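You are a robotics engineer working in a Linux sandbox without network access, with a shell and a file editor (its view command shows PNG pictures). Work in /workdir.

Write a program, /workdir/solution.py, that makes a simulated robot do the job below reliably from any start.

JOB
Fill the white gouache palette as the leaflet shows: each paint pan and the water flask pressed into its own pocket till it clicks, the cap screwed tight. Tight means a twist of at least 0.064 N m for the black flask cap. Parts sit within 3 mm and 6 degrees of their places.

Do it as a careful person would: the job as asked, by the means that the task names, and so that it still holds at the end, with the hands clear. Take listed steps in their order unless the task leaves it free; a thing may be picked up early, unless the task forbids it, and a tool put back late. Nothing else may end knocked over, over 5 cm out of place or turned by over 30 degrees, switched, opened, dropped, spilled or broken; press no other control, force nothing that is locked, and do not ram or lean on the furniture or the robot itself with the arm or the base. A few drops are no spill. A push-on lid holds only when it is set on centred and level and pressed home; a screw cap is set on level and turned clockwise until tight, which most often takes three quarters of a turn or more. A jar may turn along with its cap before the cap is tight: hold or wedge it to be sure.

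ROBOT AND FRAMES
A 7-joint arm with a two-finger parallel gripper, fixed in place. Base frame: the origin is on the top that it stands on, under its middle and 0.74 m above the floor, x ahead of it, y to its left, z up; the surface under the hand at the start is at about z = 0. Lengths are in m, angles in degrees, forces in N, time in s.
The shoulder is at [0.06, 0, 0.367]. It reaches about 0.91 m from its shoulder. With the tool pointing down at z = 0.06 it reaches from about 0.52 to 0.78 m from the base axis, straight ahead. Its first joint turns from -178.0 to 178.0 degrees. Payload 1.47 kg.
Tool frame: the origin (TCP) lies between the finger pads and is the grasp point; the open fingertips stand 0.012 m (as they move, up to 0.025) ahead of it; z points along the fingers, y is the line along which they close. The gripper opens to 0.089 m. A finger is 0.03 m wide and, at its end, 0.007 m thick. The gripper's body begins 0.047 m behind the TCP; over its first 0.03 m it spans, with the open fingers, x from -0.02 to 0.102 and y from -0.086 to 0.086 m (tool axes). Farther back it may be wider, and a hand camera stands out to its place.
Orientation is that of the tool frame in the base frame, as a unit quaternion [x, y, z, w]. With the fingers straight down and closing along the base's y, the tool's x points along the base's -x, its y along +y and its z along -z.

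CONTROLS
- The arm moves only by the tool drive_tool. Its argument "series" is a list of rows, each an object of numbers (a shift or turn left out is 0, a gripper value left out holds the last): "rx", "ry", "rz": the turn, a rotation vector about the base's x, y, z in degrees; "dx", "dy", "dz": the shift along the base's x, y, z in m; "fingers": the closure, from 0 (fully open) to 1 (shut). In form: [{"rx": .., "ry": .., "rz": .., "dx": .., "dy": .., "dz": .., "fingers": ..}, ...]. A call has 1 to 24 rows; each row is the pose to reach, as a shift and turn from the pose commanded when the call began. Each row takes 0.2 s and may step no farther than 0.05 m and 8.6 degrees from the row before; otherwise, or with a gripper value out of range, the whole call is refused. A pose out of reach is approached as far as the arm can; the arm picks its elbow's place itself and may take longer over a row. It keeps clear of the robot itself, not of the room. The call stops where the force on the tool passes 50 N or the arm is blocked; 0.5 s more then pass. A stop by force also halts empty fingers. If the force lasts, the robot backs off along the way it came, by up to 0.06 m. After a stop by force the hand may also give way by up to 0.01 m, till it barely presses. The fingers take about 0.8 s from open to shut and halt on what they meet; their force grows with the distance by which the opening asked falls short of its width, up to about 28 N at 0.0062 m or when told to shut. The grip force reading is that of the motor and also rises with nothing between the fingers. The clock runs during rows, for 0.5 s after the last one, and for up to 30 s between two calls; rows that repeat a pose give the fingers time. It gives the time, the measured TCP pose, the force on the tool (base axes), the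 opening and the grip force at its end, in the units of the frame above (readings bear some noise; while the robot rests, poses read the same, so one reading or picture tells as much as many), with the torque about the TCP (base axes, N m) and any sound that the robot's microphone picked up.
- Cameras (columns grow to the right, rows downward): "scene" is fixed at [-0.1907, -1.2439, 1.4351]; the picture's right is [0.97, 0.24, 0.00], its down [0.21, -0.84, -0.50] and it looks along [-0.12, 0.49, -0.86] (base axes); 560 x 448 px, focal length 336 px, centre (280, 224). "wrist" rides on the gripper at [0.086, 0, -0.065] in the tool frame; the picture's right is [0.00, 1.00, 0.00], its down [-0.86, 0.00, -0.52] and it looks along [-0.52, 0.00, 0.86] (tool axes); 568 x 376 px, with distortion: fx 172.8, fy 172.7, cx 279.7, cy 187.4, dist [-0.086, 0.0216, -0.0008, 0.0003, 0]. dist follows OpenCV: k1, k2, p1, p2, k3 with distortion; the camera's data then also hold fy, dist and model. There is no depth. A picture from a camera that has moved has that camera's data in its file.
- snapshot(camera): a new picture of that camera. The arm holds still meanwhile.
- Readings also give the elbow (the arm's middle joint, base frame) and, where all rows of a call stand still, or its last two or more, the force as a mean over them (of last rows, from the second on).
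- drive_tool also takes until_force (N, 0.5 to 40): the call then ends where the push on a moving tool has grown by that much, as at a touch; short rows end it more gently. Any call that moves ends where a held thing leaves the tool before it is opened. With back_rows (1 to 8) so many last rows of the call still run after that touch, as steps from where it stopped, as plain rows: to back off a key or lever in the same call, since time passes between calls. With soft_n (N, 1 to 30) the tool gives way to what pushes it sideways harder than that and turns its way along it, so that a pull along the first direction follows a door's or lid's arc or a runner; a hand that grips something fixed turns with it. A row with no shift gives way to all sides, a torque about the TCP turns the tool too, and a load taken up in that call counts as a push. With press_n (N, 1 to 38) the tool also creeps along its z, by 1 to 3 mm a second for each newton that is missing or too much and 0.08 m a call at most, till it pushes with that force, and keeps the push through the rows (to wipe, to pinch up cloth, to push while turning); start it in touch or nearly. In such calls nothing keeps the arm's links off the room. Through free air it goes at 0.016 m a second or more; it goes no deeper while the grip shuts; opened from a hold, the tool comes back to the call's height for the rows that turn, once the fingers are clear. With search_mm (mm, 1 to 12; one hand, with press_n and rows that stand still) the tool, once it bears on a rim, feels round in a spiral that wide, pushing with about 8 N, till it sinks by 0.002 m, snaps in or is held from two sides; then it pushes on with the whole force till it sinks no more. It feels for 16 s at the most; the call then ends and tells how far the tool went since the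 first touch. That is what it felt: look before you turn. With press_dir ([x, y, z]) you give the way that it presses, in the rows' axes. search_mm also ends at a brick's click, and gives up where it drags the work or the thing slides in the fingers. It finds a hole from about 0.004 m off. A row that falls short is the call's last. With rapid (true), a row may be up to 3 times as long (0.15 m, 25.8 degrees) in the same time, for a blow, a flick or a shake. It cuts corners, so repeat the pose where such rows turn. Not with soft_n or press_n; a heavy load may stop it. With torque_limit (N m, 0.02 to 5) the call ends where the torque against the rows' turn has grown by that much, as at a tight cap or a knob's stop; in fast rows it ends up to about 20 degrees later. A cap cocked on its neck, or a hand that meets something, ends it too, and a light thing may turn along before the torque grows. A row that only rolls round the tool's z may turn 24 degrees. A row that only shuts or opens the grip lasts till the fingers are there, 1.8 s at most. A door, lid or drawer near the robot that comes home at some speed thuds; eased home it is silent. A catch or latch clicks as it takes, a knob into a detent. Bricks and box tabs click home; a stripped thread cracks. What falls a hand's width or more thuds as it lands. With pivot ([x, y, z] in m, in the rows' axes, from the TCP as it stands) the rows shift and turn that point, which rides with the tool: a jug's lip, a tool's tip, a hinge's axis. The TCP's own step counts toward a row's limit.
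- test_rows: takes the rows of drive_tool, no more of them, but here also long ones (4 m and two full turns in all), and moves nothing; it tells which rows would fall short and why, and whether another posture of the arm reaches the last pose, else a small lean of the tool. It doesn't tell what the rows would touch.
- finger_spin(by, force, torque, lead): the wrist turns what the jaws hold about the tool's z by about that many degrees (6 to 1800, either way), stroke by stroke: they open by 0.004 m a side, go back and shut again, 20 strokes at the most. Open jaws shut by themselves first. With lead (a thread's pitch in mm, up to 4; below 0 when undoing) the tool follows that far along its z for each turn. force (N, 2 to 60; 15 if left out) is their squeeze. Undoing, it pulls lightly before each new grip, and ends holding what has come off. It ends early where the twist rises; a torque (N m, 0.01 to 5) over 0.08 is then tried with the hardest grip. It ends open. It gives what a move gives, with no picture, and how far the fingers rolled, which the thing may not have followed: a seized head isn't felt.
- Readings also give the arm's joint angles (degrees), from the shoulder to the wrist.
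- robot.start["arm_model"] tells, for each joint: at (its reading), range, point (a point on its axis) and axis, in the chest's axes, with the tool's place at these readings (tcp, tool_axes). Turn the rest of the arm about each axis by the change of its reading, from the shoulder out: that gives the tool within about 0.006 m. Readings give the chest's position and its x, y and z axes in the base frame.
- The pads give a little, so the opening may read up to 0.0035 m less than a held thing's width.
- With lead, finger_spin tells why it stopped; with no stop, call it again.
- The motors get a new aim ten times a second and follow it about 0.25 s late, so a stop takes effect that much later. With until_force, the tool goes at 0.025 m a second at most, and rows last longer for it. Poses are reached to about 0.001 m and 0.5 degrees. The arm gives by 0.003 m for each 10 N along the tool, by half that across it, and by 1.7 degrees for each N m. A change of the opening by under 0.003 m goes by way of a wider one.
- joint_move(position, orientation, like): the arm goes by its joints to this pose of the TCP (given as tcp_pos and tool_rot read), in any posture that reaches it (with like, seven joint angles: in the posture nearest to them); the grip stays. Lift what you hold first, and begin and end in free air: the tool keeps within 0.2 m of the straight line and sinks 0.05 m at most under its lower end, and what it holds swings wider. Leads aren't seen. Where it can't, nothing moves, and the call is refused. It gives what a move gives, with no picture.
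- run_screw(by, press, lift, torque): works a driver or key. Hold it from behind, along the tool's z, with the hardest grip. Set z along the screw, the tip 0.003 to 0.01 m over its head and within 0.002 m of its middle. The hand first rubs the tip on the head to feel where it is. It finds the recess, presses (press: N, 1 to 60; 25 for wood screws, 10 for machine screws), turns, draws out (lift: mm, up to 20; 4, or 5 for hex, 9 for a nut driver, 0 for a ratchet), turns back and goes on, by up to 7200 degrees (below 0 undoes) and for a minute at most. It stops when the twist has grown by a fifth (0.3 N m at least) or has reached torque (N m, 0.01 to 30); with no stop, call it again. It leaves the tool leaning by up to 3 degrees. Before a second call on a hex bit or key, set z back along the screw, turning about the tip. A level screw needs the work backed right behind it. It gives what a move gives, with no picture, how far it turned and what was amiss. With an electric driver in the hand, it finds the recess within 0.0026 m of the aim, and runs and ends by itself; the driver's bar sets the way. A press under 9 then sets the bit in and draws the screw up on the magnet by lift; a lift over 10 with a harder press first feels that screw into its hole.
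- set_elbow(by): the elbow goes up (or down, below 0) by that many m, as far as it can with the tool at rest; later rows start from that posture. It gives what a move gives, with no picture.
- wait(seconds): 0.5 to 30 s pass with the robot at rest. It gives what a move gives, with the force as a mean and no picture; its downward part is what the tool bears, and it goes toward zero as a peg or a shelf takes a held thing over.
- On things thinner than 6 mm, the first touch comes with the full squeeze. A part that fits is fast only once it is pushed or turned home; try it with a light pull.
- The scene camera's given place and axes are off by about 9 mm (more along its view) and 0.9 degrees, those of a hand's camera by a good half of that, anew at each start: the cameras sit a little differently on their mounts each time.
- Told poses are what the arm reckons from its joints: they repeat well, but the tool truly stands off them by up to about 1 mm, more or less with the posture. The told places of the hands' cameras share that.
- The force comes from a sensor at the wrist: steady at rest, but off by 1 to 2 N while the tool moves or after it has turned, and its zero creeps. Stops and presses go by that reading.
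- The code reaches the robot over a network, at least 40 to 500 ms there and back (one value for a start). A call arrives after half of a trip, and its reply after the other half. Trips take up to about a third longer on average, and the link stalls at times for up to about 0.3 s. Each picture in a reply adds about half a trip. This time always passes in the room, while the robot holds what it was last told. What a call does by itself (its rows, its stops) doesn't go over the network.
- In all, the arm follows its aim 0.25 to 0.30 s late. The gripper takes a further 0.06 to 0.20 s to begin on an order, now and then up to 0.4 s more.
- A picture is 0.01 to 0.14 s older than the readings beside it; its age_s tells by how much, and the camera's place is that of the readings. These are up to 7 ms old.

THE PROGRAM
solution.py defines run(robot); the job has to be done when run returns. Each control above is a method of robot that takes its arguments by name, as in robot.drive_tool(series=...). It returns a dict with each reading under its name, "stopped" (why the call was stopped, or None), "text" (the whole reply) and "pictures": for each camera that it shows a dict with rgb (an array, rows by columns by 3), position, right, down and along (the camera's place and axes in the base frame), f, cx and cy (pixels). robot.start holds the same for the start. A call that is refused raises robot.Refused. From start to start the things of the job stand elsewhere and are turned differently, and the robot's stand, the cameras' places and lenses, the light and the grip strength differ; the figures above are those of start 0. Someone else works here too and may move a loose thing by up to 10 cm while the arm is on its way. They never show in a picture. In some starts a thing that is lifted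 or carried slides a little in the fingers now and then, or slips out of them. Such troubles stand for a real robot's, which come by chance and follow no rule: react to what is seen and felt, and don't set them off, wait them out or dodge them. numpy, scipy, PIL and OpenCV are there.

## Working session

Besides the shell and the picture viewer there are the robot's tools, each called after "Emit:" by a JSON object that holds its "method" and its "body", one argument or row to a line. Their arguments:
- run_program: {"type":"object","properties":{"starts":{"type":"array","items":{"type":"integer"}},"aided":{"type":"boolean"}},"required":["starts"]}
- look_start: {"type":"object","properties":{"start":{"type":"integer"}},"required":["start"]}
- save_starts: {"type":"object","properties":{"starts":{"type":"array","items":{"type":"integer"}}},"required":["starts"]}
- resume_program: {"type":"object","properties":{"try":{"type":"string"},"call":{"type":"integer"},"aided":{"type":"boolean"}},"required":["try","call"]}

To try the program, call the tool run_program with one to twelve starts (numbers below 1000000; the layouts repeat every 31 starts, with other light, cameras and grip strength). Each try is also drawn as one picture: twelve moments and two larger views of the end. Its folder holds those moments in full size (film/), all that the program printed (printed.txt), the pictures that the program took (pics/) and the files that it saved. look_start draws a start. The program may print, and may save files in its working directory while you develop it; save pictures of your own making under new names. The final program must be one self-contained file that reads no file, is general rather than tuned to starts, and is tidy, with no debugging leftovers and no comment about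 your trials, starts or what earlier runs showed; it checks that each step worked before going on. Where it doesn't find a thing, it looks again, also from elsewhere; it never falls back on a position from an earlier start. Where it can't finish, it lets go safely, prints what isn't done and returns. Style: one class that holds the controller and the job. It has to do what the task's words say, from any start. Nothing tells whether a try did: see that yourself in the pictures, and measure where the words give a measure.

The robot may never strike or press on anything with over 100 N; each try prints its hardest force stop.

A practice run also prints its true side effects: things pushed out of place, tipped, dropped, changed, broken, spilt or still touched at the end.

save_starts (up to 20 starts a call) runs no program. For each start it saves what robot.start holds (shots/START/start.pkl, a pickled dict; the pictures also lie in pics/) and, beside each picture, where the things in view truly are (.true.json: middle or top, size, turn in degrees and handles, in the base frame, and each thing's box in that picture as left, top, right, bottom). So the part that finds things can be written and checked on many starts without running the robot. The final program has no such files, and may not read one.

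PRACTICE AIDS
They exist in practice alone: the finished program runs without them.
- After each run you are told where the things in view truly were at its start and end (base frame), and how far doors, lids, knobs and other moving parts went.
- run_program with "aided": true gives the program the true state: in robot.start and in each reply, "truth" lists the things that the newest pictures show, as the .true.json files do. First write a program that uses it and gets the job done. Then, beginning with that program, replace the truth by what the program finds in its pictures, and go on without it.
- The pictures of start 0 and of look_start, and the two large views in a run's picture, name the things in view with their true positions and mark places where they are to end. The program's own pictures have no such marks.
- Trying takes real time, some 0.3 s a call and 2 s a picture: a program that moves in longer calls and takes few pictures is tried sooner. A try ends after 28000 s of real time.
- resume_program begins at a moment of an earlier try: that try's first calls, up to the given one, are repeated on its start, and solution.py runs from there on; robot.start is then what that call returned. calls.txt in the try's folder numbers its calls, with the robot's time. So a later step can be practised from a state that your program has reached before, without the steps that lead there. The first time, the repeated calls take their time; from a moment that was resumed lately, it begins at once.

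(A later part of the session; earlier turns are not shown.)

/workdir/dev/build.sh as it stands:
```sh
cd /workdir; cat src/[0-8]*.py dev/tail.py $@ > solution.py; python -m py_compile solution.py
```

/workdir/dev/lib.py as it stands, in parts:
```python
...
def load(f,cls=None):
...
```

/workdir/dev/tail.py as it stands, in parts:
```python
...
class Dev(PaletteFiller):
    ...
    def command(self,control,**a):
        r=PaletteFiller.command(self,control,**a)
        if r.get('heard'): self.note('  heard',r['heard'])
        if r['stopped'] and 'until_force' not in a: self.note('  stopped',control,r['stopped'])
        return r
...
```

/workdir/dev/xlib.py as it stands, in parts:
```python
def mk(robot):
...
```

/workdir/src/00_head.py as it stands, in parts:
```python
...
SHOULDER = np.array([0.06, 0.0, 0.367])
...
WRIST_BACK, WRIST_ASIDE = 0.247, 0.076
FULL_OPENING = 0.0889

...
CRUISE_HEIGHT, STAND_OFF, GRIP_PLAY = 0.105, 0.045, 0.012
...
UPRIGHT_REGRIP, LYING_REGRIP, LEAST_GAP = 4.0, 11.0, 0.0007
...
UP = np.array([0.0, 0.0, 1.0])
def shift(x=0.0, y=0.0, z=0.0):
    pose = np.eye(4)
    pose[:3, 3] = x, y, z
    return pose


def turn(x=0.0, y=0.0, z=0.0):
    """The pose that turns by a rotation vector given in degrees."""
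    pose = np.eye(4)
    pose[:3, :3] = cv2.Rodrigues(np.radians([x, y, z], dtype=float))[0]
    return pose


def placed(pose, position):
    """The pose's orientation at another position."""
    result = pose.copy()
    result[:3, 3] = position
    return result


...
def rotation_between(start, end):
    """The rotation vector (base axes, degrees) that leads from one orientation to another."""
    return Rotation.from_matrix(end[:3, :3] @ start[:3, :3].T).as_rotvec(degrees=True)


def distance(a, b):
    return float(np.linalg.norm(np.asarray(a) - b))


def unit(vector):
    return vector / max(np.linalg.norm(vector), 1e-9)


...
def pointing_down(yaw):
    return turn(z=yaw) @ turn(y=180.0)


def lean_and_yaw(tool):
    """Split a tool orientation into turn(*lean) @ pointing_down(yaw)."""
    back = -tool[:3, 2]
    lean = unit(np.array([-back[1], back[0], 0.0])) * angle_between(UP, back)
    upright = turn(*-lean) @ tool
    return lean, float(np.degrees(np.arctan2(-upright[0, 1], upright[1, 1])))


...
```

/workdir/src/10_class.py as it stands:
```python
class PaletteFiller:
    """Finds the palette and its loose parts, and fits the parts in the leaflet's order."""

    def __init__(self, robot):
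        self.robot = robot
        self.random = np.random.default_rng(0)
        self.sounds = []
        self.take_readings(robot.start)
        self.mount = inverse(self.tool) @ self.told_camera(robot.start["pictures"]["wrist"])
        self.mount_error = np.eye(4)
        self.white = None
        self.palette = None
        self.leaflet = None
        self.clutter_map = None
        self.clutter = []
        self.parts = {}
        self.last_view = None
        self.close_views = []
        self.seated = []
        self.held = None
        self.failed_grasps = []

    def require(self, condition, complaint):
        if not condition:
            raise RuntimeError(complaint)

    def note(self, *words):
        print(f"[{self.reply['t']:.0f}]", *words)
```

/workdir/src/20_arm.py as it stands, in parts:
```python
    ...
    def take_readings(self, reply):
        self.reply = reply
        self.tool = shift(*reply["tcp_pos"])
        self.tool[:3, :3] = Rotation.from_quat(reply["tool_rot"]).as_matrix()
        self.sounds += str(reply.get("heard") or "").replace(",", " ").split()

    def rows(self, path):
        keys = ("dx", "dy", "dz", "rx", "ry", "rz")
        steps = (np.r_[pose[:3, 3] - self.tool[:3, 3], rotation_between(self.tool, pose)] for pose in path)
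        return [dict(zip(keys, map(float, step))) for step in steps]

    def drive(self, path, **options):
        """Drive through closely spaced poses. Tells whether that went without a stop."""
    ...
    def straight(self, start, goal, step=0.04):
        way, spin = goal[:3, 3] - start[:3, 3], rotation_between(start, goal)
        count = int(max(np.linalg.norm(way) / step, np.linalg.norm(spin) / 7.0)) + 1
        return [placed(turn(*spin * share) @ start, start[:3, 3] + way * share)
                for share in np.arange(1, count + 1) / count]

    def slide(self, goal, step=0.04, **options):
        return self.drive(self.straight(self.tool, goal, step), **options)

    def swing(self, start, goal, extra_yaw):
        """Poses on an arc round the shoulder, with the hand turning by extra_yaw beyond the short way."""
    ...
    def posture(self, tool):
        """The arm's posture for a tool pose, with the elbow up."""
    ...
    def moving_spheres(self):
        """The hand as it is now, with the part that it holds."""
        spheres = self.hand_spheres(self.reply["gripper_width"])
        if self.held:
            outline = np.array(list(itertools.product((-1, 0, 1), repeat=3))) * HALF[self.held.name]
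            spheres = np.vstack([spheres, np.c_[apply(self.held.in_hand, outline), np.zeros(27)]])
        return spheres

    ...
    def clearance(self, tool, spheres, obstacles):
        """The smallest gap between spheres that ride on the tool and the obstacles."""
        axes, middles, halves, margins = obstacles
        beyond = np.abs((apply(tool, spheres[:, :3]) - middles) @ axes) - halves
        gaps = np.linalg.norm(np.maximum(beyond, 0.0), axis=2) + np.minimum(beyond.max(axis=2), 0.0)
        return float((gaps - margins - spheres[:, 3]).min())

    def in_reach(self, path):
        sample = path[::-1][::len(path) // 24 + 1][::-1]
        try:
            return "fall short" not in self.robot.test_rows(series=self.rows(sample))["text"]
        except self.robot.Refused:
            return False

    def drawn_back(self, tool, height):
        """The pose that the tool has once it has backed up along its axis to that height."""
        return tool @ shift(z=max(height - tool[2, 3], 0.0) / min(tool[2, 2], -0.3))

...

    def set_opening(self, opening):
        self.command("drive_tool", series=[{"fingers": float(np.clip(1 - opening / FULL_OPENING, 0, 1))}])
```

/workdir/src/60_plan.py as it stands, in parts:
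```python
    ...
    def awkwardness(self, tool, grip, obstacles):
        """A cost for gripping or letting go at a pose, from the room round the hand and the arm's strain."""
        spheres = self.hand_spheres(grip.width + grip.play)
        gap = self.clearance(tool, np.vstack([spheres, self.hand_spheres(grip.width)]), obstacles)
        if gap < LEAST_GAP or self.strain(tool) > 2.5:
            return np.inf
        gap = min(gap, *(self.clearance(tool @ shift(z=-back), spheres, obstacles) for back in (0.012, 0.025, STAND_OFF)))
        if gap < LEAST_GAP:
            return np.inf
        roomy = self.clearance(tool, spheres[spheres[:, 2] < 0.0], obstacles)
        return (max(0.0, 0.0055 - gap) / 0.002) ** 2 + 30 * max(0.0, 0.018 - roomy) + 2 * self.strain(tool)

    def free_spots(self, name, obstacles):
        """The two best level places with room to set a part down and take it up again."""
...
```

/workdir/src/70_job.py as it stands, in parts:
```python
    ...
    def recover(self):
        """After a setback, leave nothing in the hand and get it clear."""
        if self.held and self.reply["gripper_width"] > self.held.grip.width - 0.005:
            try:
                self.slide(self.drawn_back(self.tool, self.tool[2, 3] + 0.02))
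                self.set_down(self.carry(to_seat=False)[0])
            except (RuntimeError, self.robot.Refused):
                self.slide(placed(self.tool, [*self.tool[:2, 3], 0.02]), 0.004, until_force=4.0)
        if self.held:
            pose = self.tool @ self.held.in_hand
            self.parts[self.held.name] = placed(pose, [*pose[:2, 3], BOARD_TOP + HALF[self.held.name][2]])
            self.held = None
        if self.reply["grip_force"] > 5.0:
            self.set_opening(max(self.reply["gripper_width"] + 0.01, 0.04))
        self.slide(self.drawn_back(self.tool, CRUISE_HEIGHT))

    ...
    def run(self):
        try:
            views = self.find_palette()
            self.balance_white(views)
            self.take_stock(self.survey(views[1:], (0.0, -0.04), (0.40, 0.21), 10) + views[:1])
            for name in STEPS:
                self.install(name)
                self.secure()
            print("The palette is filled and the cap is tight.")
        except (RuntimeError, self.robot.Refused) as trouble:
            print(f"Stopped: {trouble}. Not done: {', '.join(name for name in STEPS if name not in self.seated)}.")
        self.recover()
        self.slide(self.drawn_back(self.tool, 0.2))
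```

```bash
cd /workdir; awk '$0 ~ /t ?=? ?4[4-6][0-9]/' runs/024_start23/calls.txt | cut -c1-200 | head -40; head -5 runs/024_start23/calls.txt | cut -c1-200; python - <<'E'
import pickle,numpy as np
d=pickle.load(open('runs/024_start23/shots.pkl','rb'))
for s in d['shots'][-4:]:
    print(s['tag'],s['t'],np.round(s['tool'],3).tolist(),s['j'])
print(d['palette'].round(3))
E
```

```text
1 1.0 s drive_tool
2 2.1 s drive_tool
3 3.8 s joint_move
4 4.2 s test_rows
5 6.4 s drive_tool
press_in 418.6 [[0.71, 0.704, 0.0, 0.432], [0.704, -0.71, 0.0, 0.069], [0.0, 0.0, -1.0, 0.1], [0.0, 0.0, 0.0, 1.0]] [30.4, 12.9, -17.9, 147.7, 11.3, 20.3, -42.5]
look_closely 430.0 [[0.502, 0.865, 0.002, 0.364], [0.865, -0.502, 0.004, 0.104], [0.004, 0.0, -1.0, 0.1], [0.0, 0.0, 0.0, 1.0]] [34.7, 4.7, -14.8, 159.5, 5.1, 15.8, -44.8]
look_closely 433.9 [[-0.501, 0.865, 0.001, 0.338], [0.865, 0.501, -0.005, 0.134], [-0.005, -0.001, -1.0, 0.099], [0.0, 0.0, 0.0, 1.0]] [33.9, 3.4, -7.7, 161.6, 0.5, 15.2, -94.4]
pick_up 446.8 [[-0.802, 0.141, 0.58, 0.295], [0.117, 0.99, -0.08, 0.161], [-0.585, 0.004, -0.811, 0.081], [0.0, 0.0, 0.0, 1.0]] [18.3, 7.6, 27.2, 164.9, -114.5, 34.6, -15.1]
[[-0.709  0.706  0.     0.473]
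 [-0.706 -0.709  0.     0.078]
 [ 0.     0.     1.     0.   ]
 [ 0.     0.     0.     1.   ]]
```

View /workdir/runs/024_start23/film.png

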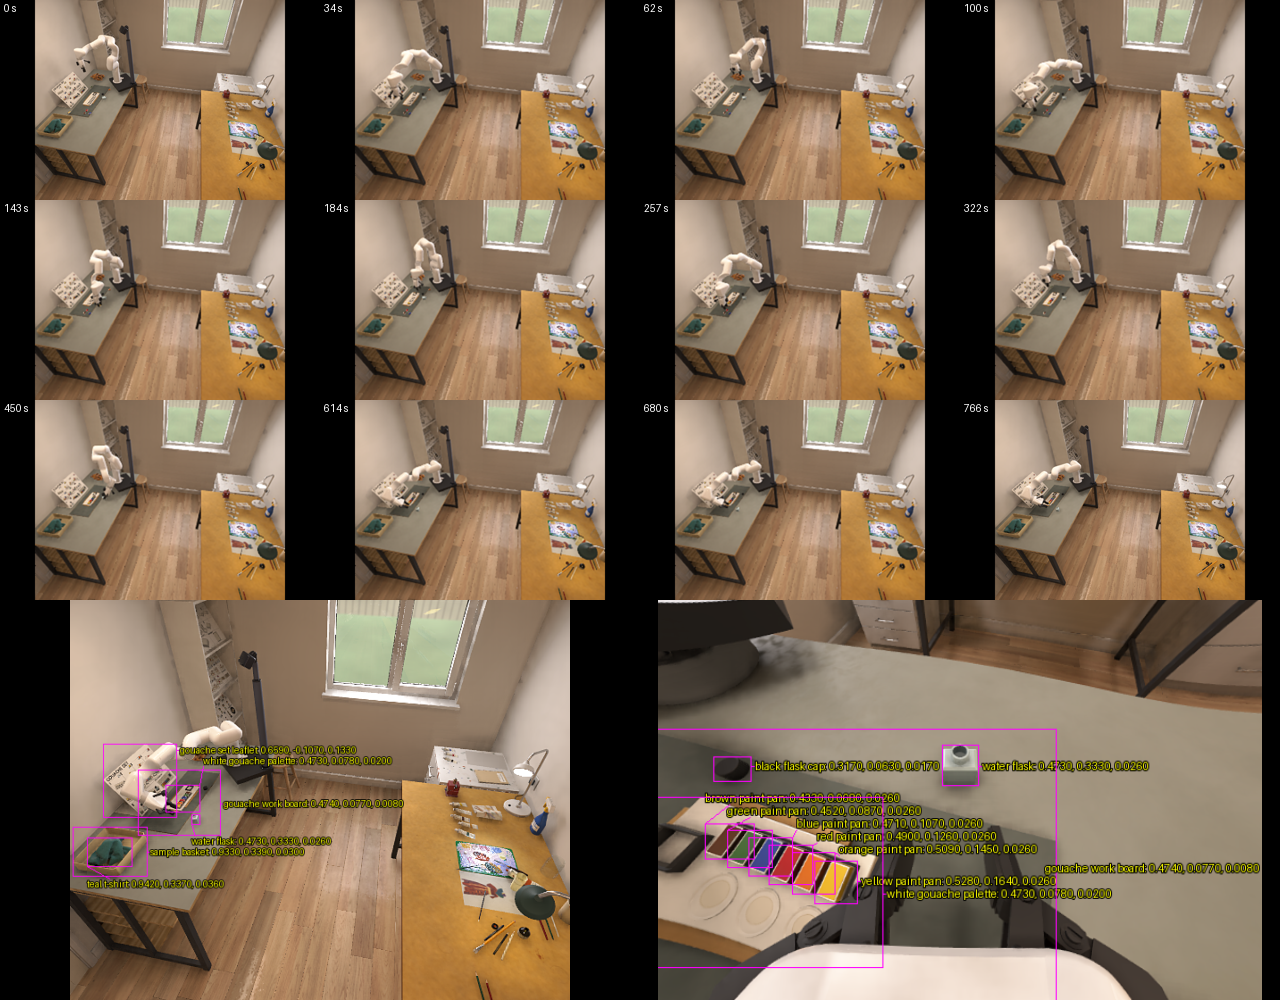

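```bash
cd /workdir; awk '$2>=446 && $2<=502' runs/024_start23/calls.txt | awk '{print $1,$2,$4}' | uniq -c -f2 | head -40; for s in 14 24 16; do echo == $s; grep -n -B8 -A6 "no clear way\|refused\|on its way" runs/024_start$s/log.txt | head -70; done
```

```text
      1 281 446.8 drive_tool
      1 282 447.1 snapshot
      3 283 450.2 drive_tool
      1 286 454.0 test_rows
      4 287 458.7 drive_tool
     94 291 464.0 test_rows
      1 385 497.7 drive_tool
     12 386 498.1 test_rows
== 14
31-[121]    fit orange 2 [0.68 0.99] [-26. 142.  10.] 90
32-[129]   grip 10.88 spin 0 kind [0.032, -78.0, 0.0, 0.0, -0.005] square False
33-[130]    near orange 0.76 1.0
34-[130]   shift [-0.3  0.6  0. ]
35-[143]   to spot [-210.   60.   21.] 36
36-[145]   set down [ 0.0003 -0.0005 -0.0017] [0.2, -0.6, 0.2]
37-[148] orange
38-[148] centring the arm
39:[151] joint move refused
40:[151] SETBACK there is no clear way for the arm
41-[183] orange
42-[183] centring the arm
43:[186] joint move refused
44:[186] SETBACK there is no clear way for the arm
45-[219] orange
46-[219] centring the arm
47:[222] joint move refused
48:[222] SETBACK there is no clear way for the arm
49-[254] orange
50-[254] centring the arm
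51:[257] joint move refused
52-[265]    fit orange 2 [0.66 0.92] [-206.   61.   16.] 0
53-[269]   grip 0.13 spin 0 kind [0.032, 0.0, 0.0, 0.0, 0.0] square True
54-[271]    near orange 0.77 1.0
55-[271]   shift [-0.2  0.2  0. ]
56-[280]   to seat [-73. -22.  26.] 0
57-[280]   TRUE in hand [-0.4  0.7  0.4] 0
--
133-[476]   lowered [-0.6  0.7  0.3] [-0.5, 0.3, 0.3]
134-[479]    near brown 0.69 0.97
135-[479]   at brown [-0.2  0.2  0. ] [0.  0.  0.2]
136-[479] flask
137-[485]    fit flask 2 [0.6 1. ] [ -49. -166.   20.] 90
138-[494]   grip 7.4 spin 180 kind [0.03, 60.0, 0.0, 0.0, 0.0] square False
139-[496]    near flask 0.64 1.0
140-[496]   shift [0.2 1.4 0. ]
141:[512] SETBACK the arm was stopped on its way (None)
142-[514] centring the arm
143:[517] joint move refused
144-[542]   to spot [-120. -210.   20.] 90
145-[545]   set down [-0.     -0.0002 -0.0002] [0.1, -0.2, 0.3]
146-[548] flask
147-[548] centring the arm
148-[575]    fit flask 2 [0.59 1.  ] [-119. -211.   20.] 90
149-[589]   grip 7.81 spin 180 kind [0.03, 66.0, 0.0, 0.0, 0.0] square False
== 24
36-[140]    fit orange 2 [0.65 0.89] [234. 150.   7.] 0
37-[150]   grip 10.94 spin 90 kind [0.02, 48.0, 0.0, 0.01, -0.0025] square False
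38-[151]    near orange 0.74 0.95
39-[151]   shift [-0.2  0.3  0. ]
40-[162]   to spot [  90. -180.    7.] 0
41-[165]   set down [-0.     -0.001   0.0001] [0.0, 0.3, 0.9]
42-[168] orange
43-[172] centring the arm
44:[177] SETBACK there is no clear way for the arm
45-[218] orange
46-[225]    fit green 2 [0.54 0.89] [ 218. -141.    7.] 0
47-[225]    fit orange 2 [0.73 0.97] [  90. -181.    7.] 0
48-[231]   grip 0.4 spin 180 kind [0.032, 0.0, 0.0, 0.0, 0.0] square True
49-[232]    near orange 0.72 0.98
50-[232]   shift [-0.2  0.   0. ]
== 16
58-[161]   at red [-0.3 -0.4  0. ] [ 0.  0. -0.]
59-[161] blue
60-[164] centring the arm
61-[181]    fit blue 2 [0.65 0.93] [-345.  -20.    7.] 0
62-[192]   grip 16.87 spin 90 kind [0.02, -12.0, 18.0, -0.01, -0.0025] square False
63-[192]    near blue 0.62 0.94
64-[192]   shift [-0.2  0.   0. ]
65-[200]   stopped drive_tool stopped in row 8: the held thing left the tool; the commanded pose is now the measured one
66:[200] SETBACK the arm was stopped on its way (stopped in row 8: the held thing left the tool; the commanded pose is now the measured one)
67-[203] blue
68-[211]    fit brown 2 [0.63 0.95] [-307.   82.   16.] 0
69-[211]    fit blue 2 [0.12 0.22] [-189.   11.   18.] 172
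70-[211]    fit blue 1 [0.76 1.  ] [-264.  -11.   26.] 90
71-[216]    fit brown 2 [0.66 0.85] [-307.   82.   16.] 0
72-[216]    fit blue 2 [0.56 0.93] [-264.  -12.   25.] 90
--
94-[298]   lined up [ 0.2 -0.   8.8] [0.  0.  0.4]
95-[302]   heard snap
96-[302]   lowered [-0.4  0.9 -0.5] [-0.5, 0.9, 0.6]
97-[304]    near blue 0.7 1.0
98-[304]   at blue [-0.1  0.3  0. ] [ 0.   0.  -0.5]
99-[304] green
100-[312]    fit cap 2 [0.68 1.  ] [316. -47.  14.] 31
101-[312]    fit green 2 [0.64 0.9 ] [ 352. -129.    7.] 0
102:[318] SETBACK the arm was stopped on its way (None)
103-[319] green
104-[323]    fit green 2 [0.61 0.89] [ 352. -128.    7.] 0
105-[329]   grip 4.31 spin 180 kind [0.032, 6.0, 0.0, 0.0, 0.0] square False
106-[330]    near green 0.68 0.99
107-[330]   shift [-0.3 -0.1  0. ]
108-[338]   to spot [ 180. -180.    7.] 0
--
150-[433]    near flask 0.49 1.0
151-[433]   at flask [0.1 0.5 0. ] [ 0.   0.  -0.2]
152-[433] cap
153-[438]    fit cap 2 [0.66 1.  ] [316. -46.  14.] 32
154-[446]   grip 5.84 spin 120 kind [0.03, 36.0, 0.0, 0.01, -0.0025] square False
155-[447]    near cap 0.53 1.0
156-[447]   shift [-0.1 -0.4  0. ]
157-[456]   stopped drive_tool stopped in row 10: the held thing left the tool; the commanded pose is now the measured one
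158:[456] SETBACK the arm was stopped on its way (stopped in row 10: the held thing left the tool; the commanded pose is now the measured one)
159-[458] cap
160-[463]    fit cap 2 [0.19 1.  ] [ 274. -111.   17.] 64
161-[463]    fit cap 2 [0.54 1.  ] [294. -70.  17.] 0
162-[470]    fit cap 2 [0.55 1.  ] [295. -71.  17.] 0
163-[477]   grip 0.48 spin 240 kind [0.03, 0.0, 0.0, 0.0, -0.0025] square True
164-[478]    near cap 0.67 1.0
```

```bash
cd /workdir; cat dev/xlib.py; echo ------; cat dev/x1.py | head -40; python - <<'E'
import pickle,numpy as np
d=pickle.load(open('shots/0/start.pkl','rb'))
print(d.keys()); 
import pprint; pprint.pprint(d['arm_model'],width=160)
E
awk '$2>=143 && $2<=152' runs/024_start14/calls.txt | head -24;awk '$2>=496 && $2<=518' runs/024_start14/calls.txt | head -24; awk '$2>=459 && $2<=464.1' runs/024_start23/calls.txt | head
```

```text
def mk(robot):
    j=object.__new__(Dev); j.robot=robot; j.sounds=[]; j.take_readings(robot.start); j.held=None
    def log(tag,*names):
        r=j.reply; ex=''
        if names:
            T=robot.snapshot(camera='wrist').get('truth') or []
            ex=[(t['centre'],t['yaw'],t['tilt']) for t in T for n in names if t['name']==NAMES[n]]
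        print(tag,(j.tool[:3,3]*1e3).round(1),r.get('mean force',r['force']),r['wrist_torque'],r['gripper_width'],r.get('heard'),(r['stopped'] or '')[:50],ex)
    j.note=lambda *a:None
    def go(g,n=3,**k): j.command('drive_tool',series=j.rows([g]*n),**k)
    return j,log,go
------

def run(robot):
    j,log,go=mk(robot)
    p0=j.tool.copy()
    j.slide(shift(z=0.03)@p0); j.slide(shift(x=-0.1,z=0.03)@p0); j.slide(placed(p0,[0.231,-0.551,0.05])); j.set_opening(0.044); j.slide(shift(z=0.06)@j.tool)
    g=placed(pointing_down(0),[0.3308,-0.5515,0.0963])
    if abs(rotation_between(j.tool,g)[2])>90: g=g@turn(z=180)
    q=placed(g@turn(z=90),[0.3087,-0.494,0.11]); 
    if abs(j.posture(q).roll)>150: q=q@turn(z=180)
    j.slide(placed(j.tool,q[:3,3])); j.slide(q); j.slide(placed(q,[0.3087,-0.494,0.0508])); j.slide(placed(q,[0.3087,-0.494,0.0508]))
    j.set_opening(0); log('grip pan')
    def seq(tag,zs):
        j.command('drive_tool',series=[{'dz':z/1000} for z in zs for _ in range(3)]); log(tag); print(repr(j.reply.get('heard')))
    seq('up',[2.5]); seq('down up',[-4,0]); seq('down',[-4]); seq('up down',[4,0]); seq('up',[4]); seq('down up down up',[-4,0,-4,0]); seq('down',[-4])
    j.set_opening(0.042); log('open')
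    for k in range(6):
        j.slide(placed(q,[0.3087,-0.494+0.027*k,0.068])); j.set_opening(0.004); log('above')
        j.slide(shift(z=-0.014)@j.tool,0.002,until_force=5.0); log('top press')
        j.slide(shift(z=0.01)@j.tool); log('up')
dict_keys(['stopped', 'text', 't', 'tcp_pos', 'tool_rot', 'force', 'wrist_torque', 'gripper_width', 'grip_force', 'joint angles', 'elbow', 'chest position', 'chest axes', 'pictures', 'arm_model'])
{'at': [-55.16, -20.68, 4.7, 135.35, 1.82, 65.3, 128.46],
 'axis': [[0.0, 0.0, 1.0],
          [0.8208, 0.5712, 0.0],
          [-0.2017, 0.2899, 0.9356],
          [0.7743, 0.6322, -0.0289],
          [0.5651, -0.7112, -0.4182],
          [0.783, 0.6221, 0.0],
          [-0.0002, 0.0003, -1.0]],
 'point': [[0.06, 0.0, 0.0],
           [0.06, 0.0, 0.0],
           [0.0009, 0.0849, 0.2742],
           [0.0324, 0.0472, 0.2926],
           [0.248, -0.2202, 0.2198],
           [0.248, -0.2202, 0.2198],
           [0.2953, -0.2797, 0.1227]],
 'range': [[-175.0, 175.0], [-116.0, 118.0], [-175.0, 175.0], [-3.0, 181.0], [-175.0, 175.0], [-95.0, 178.0], [-175.0, 175.0]],
 'slides': [False, False, False, False, False, False, False],
 'tcp': [0.2952, -0.2797, -0.0271],
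 'tool_axes': [[-1.0, -0.0002, 0.0002], [-0.0002, 1.0, 0.0003], [-0.0002, 0.0003, -1.0]]}
91 145.2 s drive_tool
92 146.4 s drive_tool
93 147.7 s drive_tool
94 148.0 s test_rows
95 148.4 s test_rows
96 148.7 s test_rows
97 149.1 s test_rows
98 149.4 s test_rows
99 149.8 s test_rows
100 151.0 s drive_tool
101 151.8 s test_rows
550 498.9 s drive_tool
551 500.9 s drive_tool
552 502.1 s drive_tool
553 502.5 s test_rows
554 507.6 s drive_tool
555 512.1 s drive_tool
556 513.9 s drive_tool
557 514.4 s test_rows
558 514.7 s test_rows
559 515.1 s test_rows
560 515.4 s test_rows
561 515.9 s test_rows
562 516.2 s test_rows
563 517.3 s drive_tool
564 518.0 s test_rows
288 461.0 s drive_tool
289 462.3 s drive_tool
290 463.6 s drive_tool
291 464.0 s test_rows
```

```bash
cd /workdir; cat > dev/x2.py <<'E'

def run(robot):
    j,log,go=mk(robot)
    print(j.tool.round(3),j.reply['joint angles'],j.posture(j.tool))
    def T(tag,path):
        try: print(tag,robot.test_rows(series=j.rows(path[::-1][::len(path)//24+1][::-1]))['text'][:420])
        except robot.Refused as e: print(tag,'REF',e)
    p=j.tool
    T('axis',j.straight(p,j.drawn_back(p,0.105)))
    T('axis2',j.straight(p,j.drawn_back(p,0.2)))
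    T('up',j.straight(p,shift(z=0.08)@p))
    T('up2',j.straight(p,shift(z=0.2)@p))
    lean,yaw=lean_and_yaw(p); q=placed(pointing_down(yaw),p[:3,3]+UP*0.08)
    T('unlean',j.straight(p,shift(z=0.08)@p)+j.straight(shift(z=0.08)@p,q))
    print(j.posture(q))
    j.slide(shift(z=0.08)@p); print(j.reply['joint angles'],j.reply['text'][:300])
    for g in (j.tool.copy(),shift(z=0.1)@q):
      for like in (j.posture(g).joints.tolist(),None):
        try:
            r=j.command('joint_move',position=g[:3,3].tolist(),orientation=Rotation.from_matrix(g[:3,:3]).as_quat().tolist(),**({'like':like} if like else {})); print('ok',np.round(like or 0),r['joint angles'],r['t'],r['text'][:200])
        except robot.Refused as e: print('REF',np.round(like or 0),e)
E
sh dev/build.sh dev/xlib.py dev/x2.py
```

```text
(no output)
```

Emit:
{"method": "resume_program", "body": {
  "try": "024_start14",
  "call": 93
}}

```text
start 14: the program ran to its end; ended at 157 s after 10 calls; force stops 0; side effects: none; picture: runs/025_start14/film.png
truly, at the start (base frame, m): yellow paint pan middle [0.319, 0.422, 0.016], turned -96.0 degrees; orange paint pan middle [0.534, 0.473, 0.01], turned 121.0 degrees; red paint pan middle [0.269, 0.193, 0.012], turned 18.0 degrees; blue paint pan middle [0.26, 0.343, 0.016], turned 50.0 degrees; green paint pan middle [0.73, 0.232, 0.016], turned -167.0 degrees; brown paint pan middle [0.417, 0.188, 0.007], turned -69.0 degrees; water flask middle [0.511, 0.164, 0.02], turned -80.0 degrees; black flask cap middle [0.65, 0.443, 0.017], turned 10.0 degrees; teal t-shirt middle [0.046, 0.478, 0.036], its own corners (two of the hem, then the upper outer ends) [[0.028, 0.469, 0.025], [0.049, 0.463, 0.005], [0.065, 0.538, 0.005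], [0.07, 0.373, 0.012]], the middle of its top edge [0.108, 0.474, 0.005], 19% lying open; sample basket middle [0.05, 0.47, 0.03], turned 0.0 degrees; gouache set leaflet middle [0.514, 0.596, 0.133], turned 1.0 degrees; white gouache palette middle [0.56, 0.33, 0.02], turned 0.0 degrees; gouache work board middle [0.56, 0.33, 0.008], turned 0.0 degrees
truly, at the end (base frame, m): yellow paint pan middle [0.46, 0.307, 0.026], turned 180.0 degrees; orange paint pan middle [0.354, 0.391, 0.016], turned -149.0 degrees; red paint pan middle [0.269, 0.193, 0.012], turned 18.0 degrees; blue paint pan middle [0.26, 0.343, 0.016], turned 50.0 degrees; green paint pan middle [0.73, 0.232, 0.016], turned -167.0 degrees; brown paint pan middle [0.417, 0.188, 0.007], turned -69.0 degrees; water flask middle [0.511, 0.164, 0.02], turned -80.0 degrees; gouache set leaflet middle [0.514, 0.596, 0.133], turned 1.0 degrees; white gouache palette middle [0.56, 0.33, 0.02], turned 0.0 degrees; gouache work board middle [0.56, 0.33, 0.008], turned 0.0 degrees; teal t-shirt middle [0.046, 0.478, 0.036], its own corners (two of the hem, then the upper outer ends) [[0.028, 0.469, 0.025], [0.049, 0.463, 0.005], [0.065, 0.538, 0.005], [0.07, 0.373, 0.012]], the middle of its top edge [0.108, 0.474, 0.005], 19% lying open; sample basket middle [0.05, 0.47, 0.03], turned 0.0 degrees
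-0.668  0.004 -0.744  0.077]
 [ 0.     0.     0.     1.   ]] [39.1, 74.8, 17.0, 43.6, -3.8, 103.0, 20.1] namespace(stretch=np.float64(0.638604090396449), bend=np.float64(103.40541921317035), roll=np.float64(14.418567608865123), joints=array([ 45.93288012,  73.82429274,   0.        ,  43.42087022,
        10.54892177, 103.40541921,  14.41856761]))
axis would fall short: row 1 (row 1: the arm is stretched; short by 0.019 m and 0.0 degrees; no clear posture reaches the last pose from here; it does with the tool turned by [12.0, -5.0, -7.0] degrees about the base axes)
axis2 would fall short: row 1, 2, 3, 4, 5 (row 1: the arm is stretched; short by 0.014 m and 0.0 degrees; no clear posture reaches the last pose from here)
up every row is in reach
up2 every row is in reach
unlean every row is in reach
namespace(stretch=np.float64(0.4624570615071172), bend=np.float64(41.807341547701604), roll=np.float64(20.846697661268447), joints=array([5.10018971e+01, 2.58032223e+01, 0.00000000e+00, 1.12389436e+02,
       6.40609952e-15, 4.18073415e+01, 2.08466977e+01]))
[38.4, 66.4, 17.8, 45.9, -2.5, 108.9, 21.5] t: 150.9
tcp_pos: [0.3976, 0.4174, 0.1573]
tool_rot: [0.902, 0.243, -0.345, 0.095]
force: [-0.8, 0.0, 0.0]
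wrist_torque: [-0.01, -0.09, 0.05]
gripper_width: 0.0408
grip_force: 0.1
joint angles: [38.4, 66.4, 17.8, 45.9, -2.5, 108.9, 21.5]
elbow: [0.2761, 0.1922, 0.4381]
joints allow a turn about the 
ok [ 46.  65.   0.  46.  11. 109.  16.] [44.9, 65.7, 2.5, 45.3, 8.9, 109.5, 16.4] 152.3 t: 152.3
tcp_pos: [0.3978, 0.4173, 0.1572]
tool_rot: [0.901, 0.243, -0.345, 0.097]
force: [0.1, 0.3, -0.2]
wrist_torque: [-0.04, 0.02, 0.02]
gripper_width: 0.0408
grip_force: 0.0
joint angles: [44.9, 
ok 0 [44.8, 65.7, 2.6, 45.4, 8.8, 109.5, 16.4] 153.4 t: 153.4
tcp_pos: [0.3976, 0.4174, 0.1572]
tool_rot: [0.901, 0.243, -0.345, 0.097]
force: [0.1, 0.3, -0.3]
wrist_torque: [-0.06, 0.03, 0.03]
gripper_width: 0.0408
grip_force: 0.1
joint angles: [44.8, 
ok [ 51.  17.   0. 108.   0.  56.  21.] [52.1, 16.5, -1.1, 107.8, 0.2, 55.7, 20.7] 155.6 t: 155.6
tcp_pos: [0.3973, 0.417, 0.2574]
tool_rot: [0.965, 0.261, 0.001, 0.001]
force: [0.0, -0.1, -0.2]
wrist_torque: [-0.01, 0.02, 0.0]
gripper_width: 0.0408
grip_force: 0.1
joint angles: [52.1, 16
ok 0 [52.0, 16.6, -1.1, 107.6, 0.2, 55.8, 20.7] 156.8 t: 156.8
tcp_pos: [0.3975, 0.4171, 0.2573]
tool_rot: [0.965, 0.261, 0.0, 0.001]
force: [0.0, 0.2, -0.1]
wrist_torque: [-0.04, 0.01, 0.0]
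gripper_width: 0.0408
grip_force: 0.1
joint angles: [52.0, 16.6
```

Emit:
{"method": "resume_program", "body": {
  "try": "024_start23",
  "call": 290
}}

```text
start 23: the program ran to its end; ended at 473 s after 10 calls; force stops 0; side effects: none; picture: runs/026_start23/film.png
truly, at the start (base frame, m): yellow paint pan middle [0.775, 0.185, 0.011], turned 119.0 degrees; orange paint pan middle [0.2, 0.007, 0.007], turned 84.0 degrees; red paint pan middle [0.588, 0.274, 0.016], turned 144.0 degrees; blue paint pan middle [0.57, 0.346, 0.016], turned 117.0 degrees; green paint pan middle [0.39, -0.19, 0.014], turned 77.0 degrees; brown paint pan middle [0.624, 0.307, 0.016], turned 150.0 degrees; water flask middle [0.326, 0.156, 0.015], turned -98.0 degrees; black flask cap middle [0.317, 0.064, 0.017], turned 170.0 degrees; gouache set leaflet middle [0.659, -0.107, 0.133], turned -135.0 degrees; white gouache palette middle [0.474, 0.078, 0.02], turned -135.0 degrees; gouache work board middle [0.474, 0.078, 0.008], turned -135.0 degrees; checked neckerchief middle [0.228, -0.396, 0.021], its own corners [[0.182, -0.403, 0.001], [0.192, -0.29, 0.004], [0.253, -0.333, 0.025], [0.257, -0.55, 0.001]], 26% lying open
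truly, at the end (base frame, m): yellow paint pan middle [0.528, 0.164, 0.026], turned 45.0 degrees; orange paint pan middle [0.509, 0.145, 0.026], turned 45.0 degrees; red paint pan middle [0.49, 0.126, 0.026], turned 45.0 degrees; blue paint pan middle [0.471, 0.107, 0.026], turned 45.0 degrees; green paint pan middle [0.452, 0.087, 0.026], turned -135.0 degrees; brown paint pan middle [0.433, 0.068, 0.026], turned 45.0 degrees; water flask middle [0.473, 0.333, 0.026], turned -120.0 degrees; black flask cap middle [0.317, 0.063, 0.017], turned 170.0 degrees; white gouache palette middle [0.473, 0.078, 0.02], turned -135.0 degrees; gouache work board middle [0.474, 0.077, 0.008], turned -135.0 degrees; gouache set leaflet middle [0.659, -0.107, 0.133], turned -135.0 degrees
0.     0.     1.   ]] [-4.2, 83.7, 47.0, 52.3, -7.7, 90.6, -125.9] namespace(stretch=np.float64(0.6299195355676775), bend=np.float64(96.27075182183134), roll=np.float64(-143.77483055458958), joints=array([  16.67651751,   74.93588762,    0.        ,   50.7909403 ,
         35.8980431 ,   96.27075182, -143.77483055]))
axis would fall short: row 2 (row 2: the arm is stretched; short by 0.029 m and 0.0 degrees; no clear posture reaches the last pose from here; it does with the tool turned by [0.0, -12.0, -9.0] degrees about the base axes)
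axis2 would fall short: row 2, 3, 4, 5, 6 (row 2: the arm is stretched; short by 0.032 m and 0.0 degrees; no clear posture reaches the last pose from here)
up every row is in reach
up2 every row is in reach
unlean every row is in reach
namespace(stretch=np.float64(0.48438007409504186), bend=np.float64(42.015100685711374), roll=np.float64(-118.20305587670272), joints=array([ 3.21659086e+01,  3.12953442e+01,  0.00000000e+00,  1.06689555e+02,
       -1.12280513e-14,  4.20151007e+01, -1.18203056e+02]))
[-7.9, 74.3, 49.7, 59.6, -5.0, 92.7, -122.0] t: 466.6
tcp_pos: [0.5336, 0.2971, 0.1408]
tool_rot: [0.228, 0.862, 0.114, -0.438]
force: [-0.1, -0.3, -0.3]
wrist_torque: [0.05, 0.03, -0.03]
gripper_width: 0.0488
grip_force: 0.1
joint angles: [-7.9, 74.3, 49.7, 59.6, -5.0, 92.7, -122.0]
elbow: [0.354, -0.0009, 0.414]
joints allow a turn about the
ok [  16.   64.    0.   58.   36.  100. -142.] [15.0, 63.9, 2.9, 57.9, 33.9, 98.8, -140.5] 468.6 t: 468.6
tcp_pos: [0.5338, 0.2974, 0.1412]
tool_rot: [0.228, 0.862, 0.114, -0.437]
force: [-0.2, 0.0, 0.1]
wrist_torque: [0.0, -0.03, -0.02]
gripper_width: 0.0488
grip_force: 0.1
joint angles: [15.0, 
ok 0 [14.9, 64.0, 3.0, 57.9, 33.8, 98.8, -140.5] 469.7 t: 469.7
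tcp_pos: [0.5334, 0.2973, 0.1407]
tool_rot: [0.229, 0.862, 0.114, -0.438]
force: [0.0, 0.2, 0.2]
wrist_torque: [-0.03, -0.03, 0.02]
gripper_width: 0.0488
grip_force: 0.0
joint angles: [14.9, 
ok [  32.   22.    0.  103.   -0.   55. -118.] [32.1, 22.0, 0.0, 102.7, 0.0, 55.2, -118.4] 471.6 t: 471.6
tcp_pos: [0.5345, 0.2981, 0.2409]
tool_rot: [0.254, 0.967, 0.0, 0.001]
force: [-0.1, 0.2, 0.1]
wrist_torque: [-0.05, -0.06, -0.04]
gripper_width: 0.0488
grip_force: 0.0
joint angles: [32.1, 2
ok 0 [32.1, 22.1, 0.0, 102.7, 0.0, 55.3, -118.4] 472.7 t: 472.7
tcp_pos: [0.5346, 0.2981, 0.2407]
tool_rot: [0.254, 0.967, 0.0, 0.0]
force: [-0.2, 0.2, 0.0]
wrist_torque: [-0.06, -0.09, -0.04]
gripper_width: 0.0488
grip_force: 0.1
joint angles: [32.1, 22.
```

```bash
cd /workdir; for s in 10 1; do echo == $s; sed -n '/\] cap$/,$p' runs/024_start$s/log.txt; done; for s in 24 23 16 1; do echo == $s; grep -n -B9 -A3 "pressing again [byogr]" runs/024_start$s/log.txt | cut -c1-120| head -32; done
```

```text
== 10
[442] cap
[448]    fit cap 2 [0.7 1. ] [256. 150.   8.] 0
[457]   grip 2.4 spin 90 kind [0.03, 0.0, 0.0, 0.0, -0.0025] square True
[459]    near cap 0.68 1.0
[459]   shift [-0.1  0.2  0. ]
[467]   to seat [92.  0. 72.] 0
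[467]   TRUE in hand [0.2 0.1 0.5] 0
[467] palette fit [-0.32  0.07 -0.01 -0.33] 75 0.99
[467]   in hand -0.1 1.1 [0.46 1.  ]
[469]   lined up [-0.1  1.2 12.3] [0.3 0.2 0.1]
[472]   lowered [-0.3 -0.3  5.4] [-0.3, -0.6, -0.2]
[489]   heard pop
[489]   searched [ 3.8 -5.3 -2.5] [-1.0, 9.2, 5.1] None
[542]   stopped finger_spin the twist at the wrist rose to the torque asked for
[542]   spin [ 0.3 -1.2 -1.6] 695.0 the twist at the wrist rose to the torque asked for
[545]    near cap 0.66 1.0
[545]   at cap [ 0.8 -0.1  0. ] [ 0.   0.  -1.2]
[545]   pressing again flask
[556]   heard snap
== 1
[342] cap
[351]    fit cap 2 [0.56 1.  ] [ 71. 135.  13.] 23
[351] centring the arm
[369]   grip 4.95 spin 300 kind [0.03, -12.0, 0.0, 0.0, -0.0025] square False
[370]    near cap 0.6 1.0
[370]   shift [-0.7  0.4  0. ]
[378]   to spot [240. -60.  16.] 0
[380]   set down [0.     0.0006 0.    ] [0.5, 0.1, 0.5]
[383] cap
[388]    fit cap 2 [0.66 1.  ] [239. -60.  17.] 0
[392]   grip 0.56 spin 60 kind [0.03, 0.0, 0.0, 0.0, -0.0025] square True
[394]    near cap 0.67 1.0
[394]   shift [0.4 0.6 0. ]
[401]   to seat [92.  0. 72.] 0
[401]   TRUE in hand [-0.2 -0.  -0.1] 0
[401] palette fit [-0.5  -0.12  0.01 -0.21] 28 1.0
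[401]   in hand 1.0 20.5 [0.43 1.  ]
[401] SETBACK it swung round in the fingers
[406]   to spot [240. -60.  16.] 0
[408]   set down [-0.     -0.0001  0.0035] [-0.2, 0.2, 0.5]
[411] cap
[416]    fit cap 2 [0.61 1.  ] [242. -62.  17.] 0
[425]   grip 0.54 spin 300 kind [0.03, 0.0, 0.0, 0.0, -0.0025] square True
[426]    near cap 0.65 1.0
[426]   shift [0.9 0.4 0. ]
[434]   to seat [92.  0. 72.] 0
[434]   TRUE in hand [-0.7 -0.1 -0.4] 0
[434] palette fit [ 0.17  0.11 -0.   -0.15] 63 1.0
[434]   in hand -0.7 3.2 [0.52 1.  ]
[436]   lined up [ 0.2 -0.5 11.9] [-0.   0.3 -0.4]
[439]   heard pop
[439]   lowered [-0.4 -0.1  0.3] [-0.1, 0.2, 0.8]
[488]   stopped finger_spin the twist at the wrist rose to the torque asked for
[488]   spin [ 0.3 -0.6 -2.7] 715.0 the twist at the wrist rose to the torque asked for
[490]    near cap 0.67 1.0
[490]   at cap [-0.3 -0.7  0. ] [ 0.   0.  -7.8]
[490]   pressing again flask
[500]   heard snap
== 24
122-[468]   shift [-0.3  0.3  0. ]
123-[478]   to seat [ 35. -22.  26.] 0
124-[478]   TRUE in hand [-0.6  0.9 -0.5] 0
125-[478] palette fit [ 0.3  -0.03  0.05 -0.47] 74 0.96
126-[478]   in hand -1.1 1.5 [0.59 0.97]
127-[481]   lined up [ 0.5 -0.1  8.8] [-0.3 -0.2  0.4]
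128-[484]   lowered [-0.1  0.2  1. ] [-0.1, 0.3, 0.3]
129-[487]    near brown 0.67 0.96
130-[487]   at brown [-0.4  0.5  0. ] [0.  0.  0.1]
131:[487]   pressing again brown
132-[496]   heard snap
133-[497] flask
134-[503]    fit flask 2 [0.63 1.  ] [ 20. 107.  35.] 0
== 23
77-[289]   shift [ 0.3 -0.4  0. ]
78-[299]   to seat [-19. -22.  26.] 0
79-[299]   TRUE in hand [0.8 0.2 0.3] 4
80-[299] palette fit [ 0.37  0.18  0.06 -0.09] 100 0.96
81-[299]   in hand 1.1 2.6 [0.7 1. ]
82-[302]   lined up [-0.7  0.4  8.7] [0.3 0.1 0.1]
83-[305]   lowered [0.6 0.  0.3] [0.1, 0.3, 1.1]
84-[308]    near blue 0.71 1.0
85-[308]   at blue [0.4 0.7 0. ] [ 0.  0. -0.]
86:[308]   pressing again blue
87-[317]   heard snap
88-[319] green
89-[326]    fit green 2 [0.71 0.9 ] [248. 130.  15.] 26
--
113-[400]   shift [ 0.3 -0.4  0. ]
114-[410]   to seat [ 35. -22.  26.] 0
115-[410]   TRUE in hand [-0.8 -0.9  0.2] 0
116-[410] palette fit [-0.    0.02 -0.16  0.07] 49 1.0
117-[410]   in hand -0.9 0.9 [0.6  0.97]
118-[413]   lined up [ 0.1 -0.3  9.8] [ 0.1  0.  -0.4]
119-[416]   lowered [ 0.6 -0.4  0.8] [0.2, 0.3, 0.5]
120-[419]    near brown 0.65 0.83
121-[419]   at brown [-0.4 -0.   0. ] [0.  0.  0.1]
122:[419]   pressing again brown
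123-[426]   heard snap
124-[428] flask
125-[434]    fit flask 2 [0.54 1.  ] [  49. -160.   15.] 90
== 16
20-[81]   shift [-0.2  0.1  0. ]
21-[89]   to seat [-100.  -22.   26.] 0
22-[89]   TRUE in hand [ 0.2 -0.7 -0.1] 1
23-[89] palette fit [-0.34 -0.05 -0.03 -0.11] 111 1.0
24-[89]   in hand -0.3 1.7 [0.7  0.98]
25-[91]   lined up [0.4 0.8 8.8] [-0.1  0.2 -0.1]
26-[94]   lowered [-0.4 -0.1  0.1] [0.0, -0.2, 0.8]
27-[97]    near yellow 0.69 1.0
28-[97]   at yellow [-0.2 -0.7  0. ] [0.  0.  0.2]
29:[97]   pressing again yellow
30-[106]   heard snap
31-[107] orange
32-[112]    fit orange 2 [0.7  0.99] [  46. -221.    7.] 0
== 1
35-[109]   shift [-0.5 -0.3  0. ]
36-[118]   to seat [-73. -22.  26.] 0
37-[118]   TRUE in hand [-0.2  0.1  0.8] 0
38-[118] palette fit [-0.11 -0.86  0.12 -0.08] 106 1.0
39-[118]   in hand -0.5 1.7 [0.59 1.  ]
40-[120]   lined up [-1.  -0.4  8.9] [-0.1  0.3 -0.3]
41-[123]   lowered [0.4 0.7 1.9] [-0.2, -0.1, 0.9]
42-[125]    near orange 0.76 1.0
43-[125]   at orange [-0.8 -0.3  0. ] [0.  0.  0.4]
44:[125]   pressing again orange
45-[133]   heard snap
46-[134] red
47-[138]    fit red 2 [0.62 0.94] [  4. 141.   7.] 0
```

```bash
cd /workdir; cp -r src dev/src_v1; python - <<'E'
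import re
s=open('src/20_arm.py').read()
a=s.index("    def drawn_back(self, tool, height):"); b=s.index("    def set_opening(self, opening):")
new='''    def least_gap(self, path, spheres, obstacles):
        return min(self.clearance(pose, spheres, obstacles)
                   for start, end in zip(path, path[1:]) for pose in self.straight(start, end, 0.012))

    def way_out(self, tool, height, spheres, obstacles):
        """The clearest way up to a height (along the tool's axis, straight up or inwards), as (gap, last pose)."""
        back = tool[:3, 2] / min(tool[2, 2], -0.3)
        inward = unit((SHOULDER - tool[:3, 3]) * [1, 1, 0])
        best = (-np.inf, tool)
        for way in (back, (back + UP) / 2, UP, UP + inward / 2):
            pose = shift(*way * max(height - tool[2, 3], 0.0)) @ tool
            if best[0] < 0.004 and self.posture(pose).stretch < FULL_STRETCH:
                best = max(best, (self.least_gap([tool, pose], spheres, obstacles), pose), key=lambda pair: pair[0])
        return best

    def rise(self, height):
        return self.slide(self.way_out(self.tool, height, self.moving_spheres(), self.obstacles())[1])

    def route(self, goal, then=()):
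        """The lowest clear path (up, across, down) to goal from where the poses in `then` can be reached."""
        spheres, obstacles = self.moving_spheres(), self.obstacles()
        nearby = (distance(self.tool[:3, 3], goal[:3, 3]) < 0.03
                  and np.linalg.norm(rotation_between(self.tool, goal)) < 15.0)
        lowest = max(self.tool[2, 3], goal[2, 3], 0.0 if self.held or nearby else CRUISE_HEIGHT)

        def last_roll(extra_yaw):
            poses = [self.tool] + self.swing(self.tool, goal, extra_yaw)
            rolls = [self.reply["joint angles"][6]] + [self.posture(pose).roll for pose in poses[::-2][::-1]]
            return abs(np.unwrap(rolls, period=360.0)[-1])

        def clear_paths(extra_yaw):
            for height in lowest + np.array([0.0, 0.012, 0.025, 0.05, 0.08, 0.12, 0.17, 0.23]):
                (_, start), (gap, end) = (self.way_out(pose, height, spheres, obstacles) for pose in (self.tool, goal))
                across = self.swing(start, end, extra_yaw)
                if gap > 0.0 and self.least_gap([start] + across, spheres, obstacles) > 0.008:
                    yield self.straight(self.tool, start) + across + self.straight(end, goal)

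        for roll, extra_yaw in sorted((last_roll(extra_yaw), extra_yaw) for extra_yaw in (0.0, -360.0, 360.0)):
            path = next(clear_paths(extra_yaw), None) if roll < 280.0 else None
            if path and self.in_reach(path + list(then)):
                return path
        return None

    def tool_at(self, joints):
        """The tool's pose for joint angles."""
        model, pose = self.arm_model, shift(z=SHOULDER[2])
        for angle, point, axis in zip(joints - model["at"], model["point"], model["axis"]):
            pose = pose @ shift(*point) @ turn(*axis * angle) @ shift(*-point)
        tool = shift(*model["tcp"])
        tool[:3, :3] = model["tool_axes"].T
        return pose @ tool

    def centre_arm(self, roll):
        """Rise into free air, then go by the joints to an easy, elbow-up posture with the hand down at that roll."""
        spheres, obstacles = self.moving_spheres(), self.obstacles()
        for height in max(self.tool[2, 3], CRUISE_HEIGHT) + np.arange(0.0, 0.3, 0.04):
            self.rise(height)
            outward = (self.tool[:3, 3] - SHOULDER) * [1, 1, 0]
            place = SHOULDER + unit(outward) * np.clip(np.linalg.norm(outward), 0.3, 0.55)
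            easy = placed(pointing_down(0.0), [*place[:2], height])
            easy = easy @ turn(z=roll - self.posture(easy).roll)
            joints = self.posture(easy).joints
            if all(self.clearance(self.tool_at(step), spheres, obstacles) > 0.035
                   for step in np.linspace(self.reply["joint angles"], joints, 30)):
                try:
                    self.command("joint_move", position=easy[:3, 3].tolist(), like=joints.tolist(),
                                 orientation=Rotation.from_matrix(easy[:3, :3]).as_quat().tolist())
                    return
                except self.robot.Refused as e:
                    self.note("joint move refused", e)
                    continue

    def travel(self, goals):
        """Go to the first of the (pose, poses to follow, label) that there is a route to, and return its label."""
        if abs(self.reply["joint angles"][2]) > 25.0 and not self.held:
            self.centre_arm(np.clip(self.reply["joint angles"][6], -150.0, 150.0))
        any_goal, *rounds = itertools.tee(goals, 4)
        self.require(next(any_goal, None), "there is no room for the hand")
        for limit, options in zip((3, 30, 30), rounds):
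            routes = ((self.route(goal, then), label) for goal, then, label in itertools.islice(options, limit))
            path, label = next((pair for pair in routes if pair[0]), (None, None))
            if path and self.drive(path):
                return label
            self.require(not (path and self.reply["stopped"]), f"the arm was stopped ({self.reply['stopped']})")
            self.note("centring the arm", bool(path), self.reply["joint angles"])
            self.centre_arm(0.0)
        raise RuntimeError("there is no clear way for the arm")

'''
s=s[:a]+new+s[b:]
open('src/20_arm.py','w').write(s)
s=open('src/00_head.py').read()
s=s.replace("FULL_OPENING = 0.0889","FULL_STRETCH, FULL_OPENING = 0.645, 0.0889")
open('src/00_head.py','w').write(s)
s=open('src/10_class.py').read()
s=s.replace("        self.take_readings(robot.start)\n","        self.take_readings(robot.start)\n        self.arm_model = {key: np.array(value) for key, value in robot.start[\"arm_model\"].items()}\n")
open('src/10_class.py','w').write(s)
s=open('src/70_job.py').read()
s=s.replace("self.slide(self.drawn_back(self.tool, self.tool[2, 3] + 0.02))","self.rise(self.tool[2, 3] + 0.02)").replace("self.slide(self.drawn_back(self.tool, CRUISE_HEIGHT))","self.rise(CRUISE_HEIGHT)").replace("self.slide(self.drawn_back(self.tool, 0.2))","self.rise(0.2)")
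open('src/70_job.py','w').write(s)
s=open('src/60_plan.py').read()
s=s.replace("""        if gap < LEAST_GAP or self.strain(tool) > 2.5:
            return np.inf
""","""        if gap < LEAST_GAP:
            return np.inf
        strain = max(self.strain(tool), self.strain(tool @ shift(z=-STAND_OFF)))
        if strain > 2.5:
            return np.inf
""").replace("30 * max(0.0, 0.018 - roomy) + 2 * self.strain(tool)","30 * max(0.0, 0.018 - roomy) + 2 * strain")
open('src/60_plan.py','w').write(s)
E
grep -n drawn_back src/*.py; cat > dev/t_fk.py <<'E'
exec(open('/workdir/dev/lib.py').read())
for s in (1,10,14,16,23,24):
    f=f'/workdir/runs/024_start{s}/shots.pkl'; d=pickle.load(open(f,'rb'))
    j=object.__new__(PaletteFiller); j.arm_model={k:np.array(v) for k,v in pickle.load(open(f'/workdir/shots/{s}/start.pkl','rb'))['arm_model'].items()}
    e=[(distance(j.tool_at(np.array(x['j']))[:3,3],x['tool'][:3,3])*1e3,np.linalg.norm(rotation_between(j.tool_at(np.array(x['j'])),x['tool']))) for x in d['shots']]
    print(s,np.max(e,axis=0).round(2))
E
python dev/t_fk.py
```

```text
1 [1.14 0.2 ]
10 [1.18 0.22]
14 [1.47 0.2 ]
16 [1.15 0.23]
23 [1.1  0.18]
24 [1.33 0.21]
```

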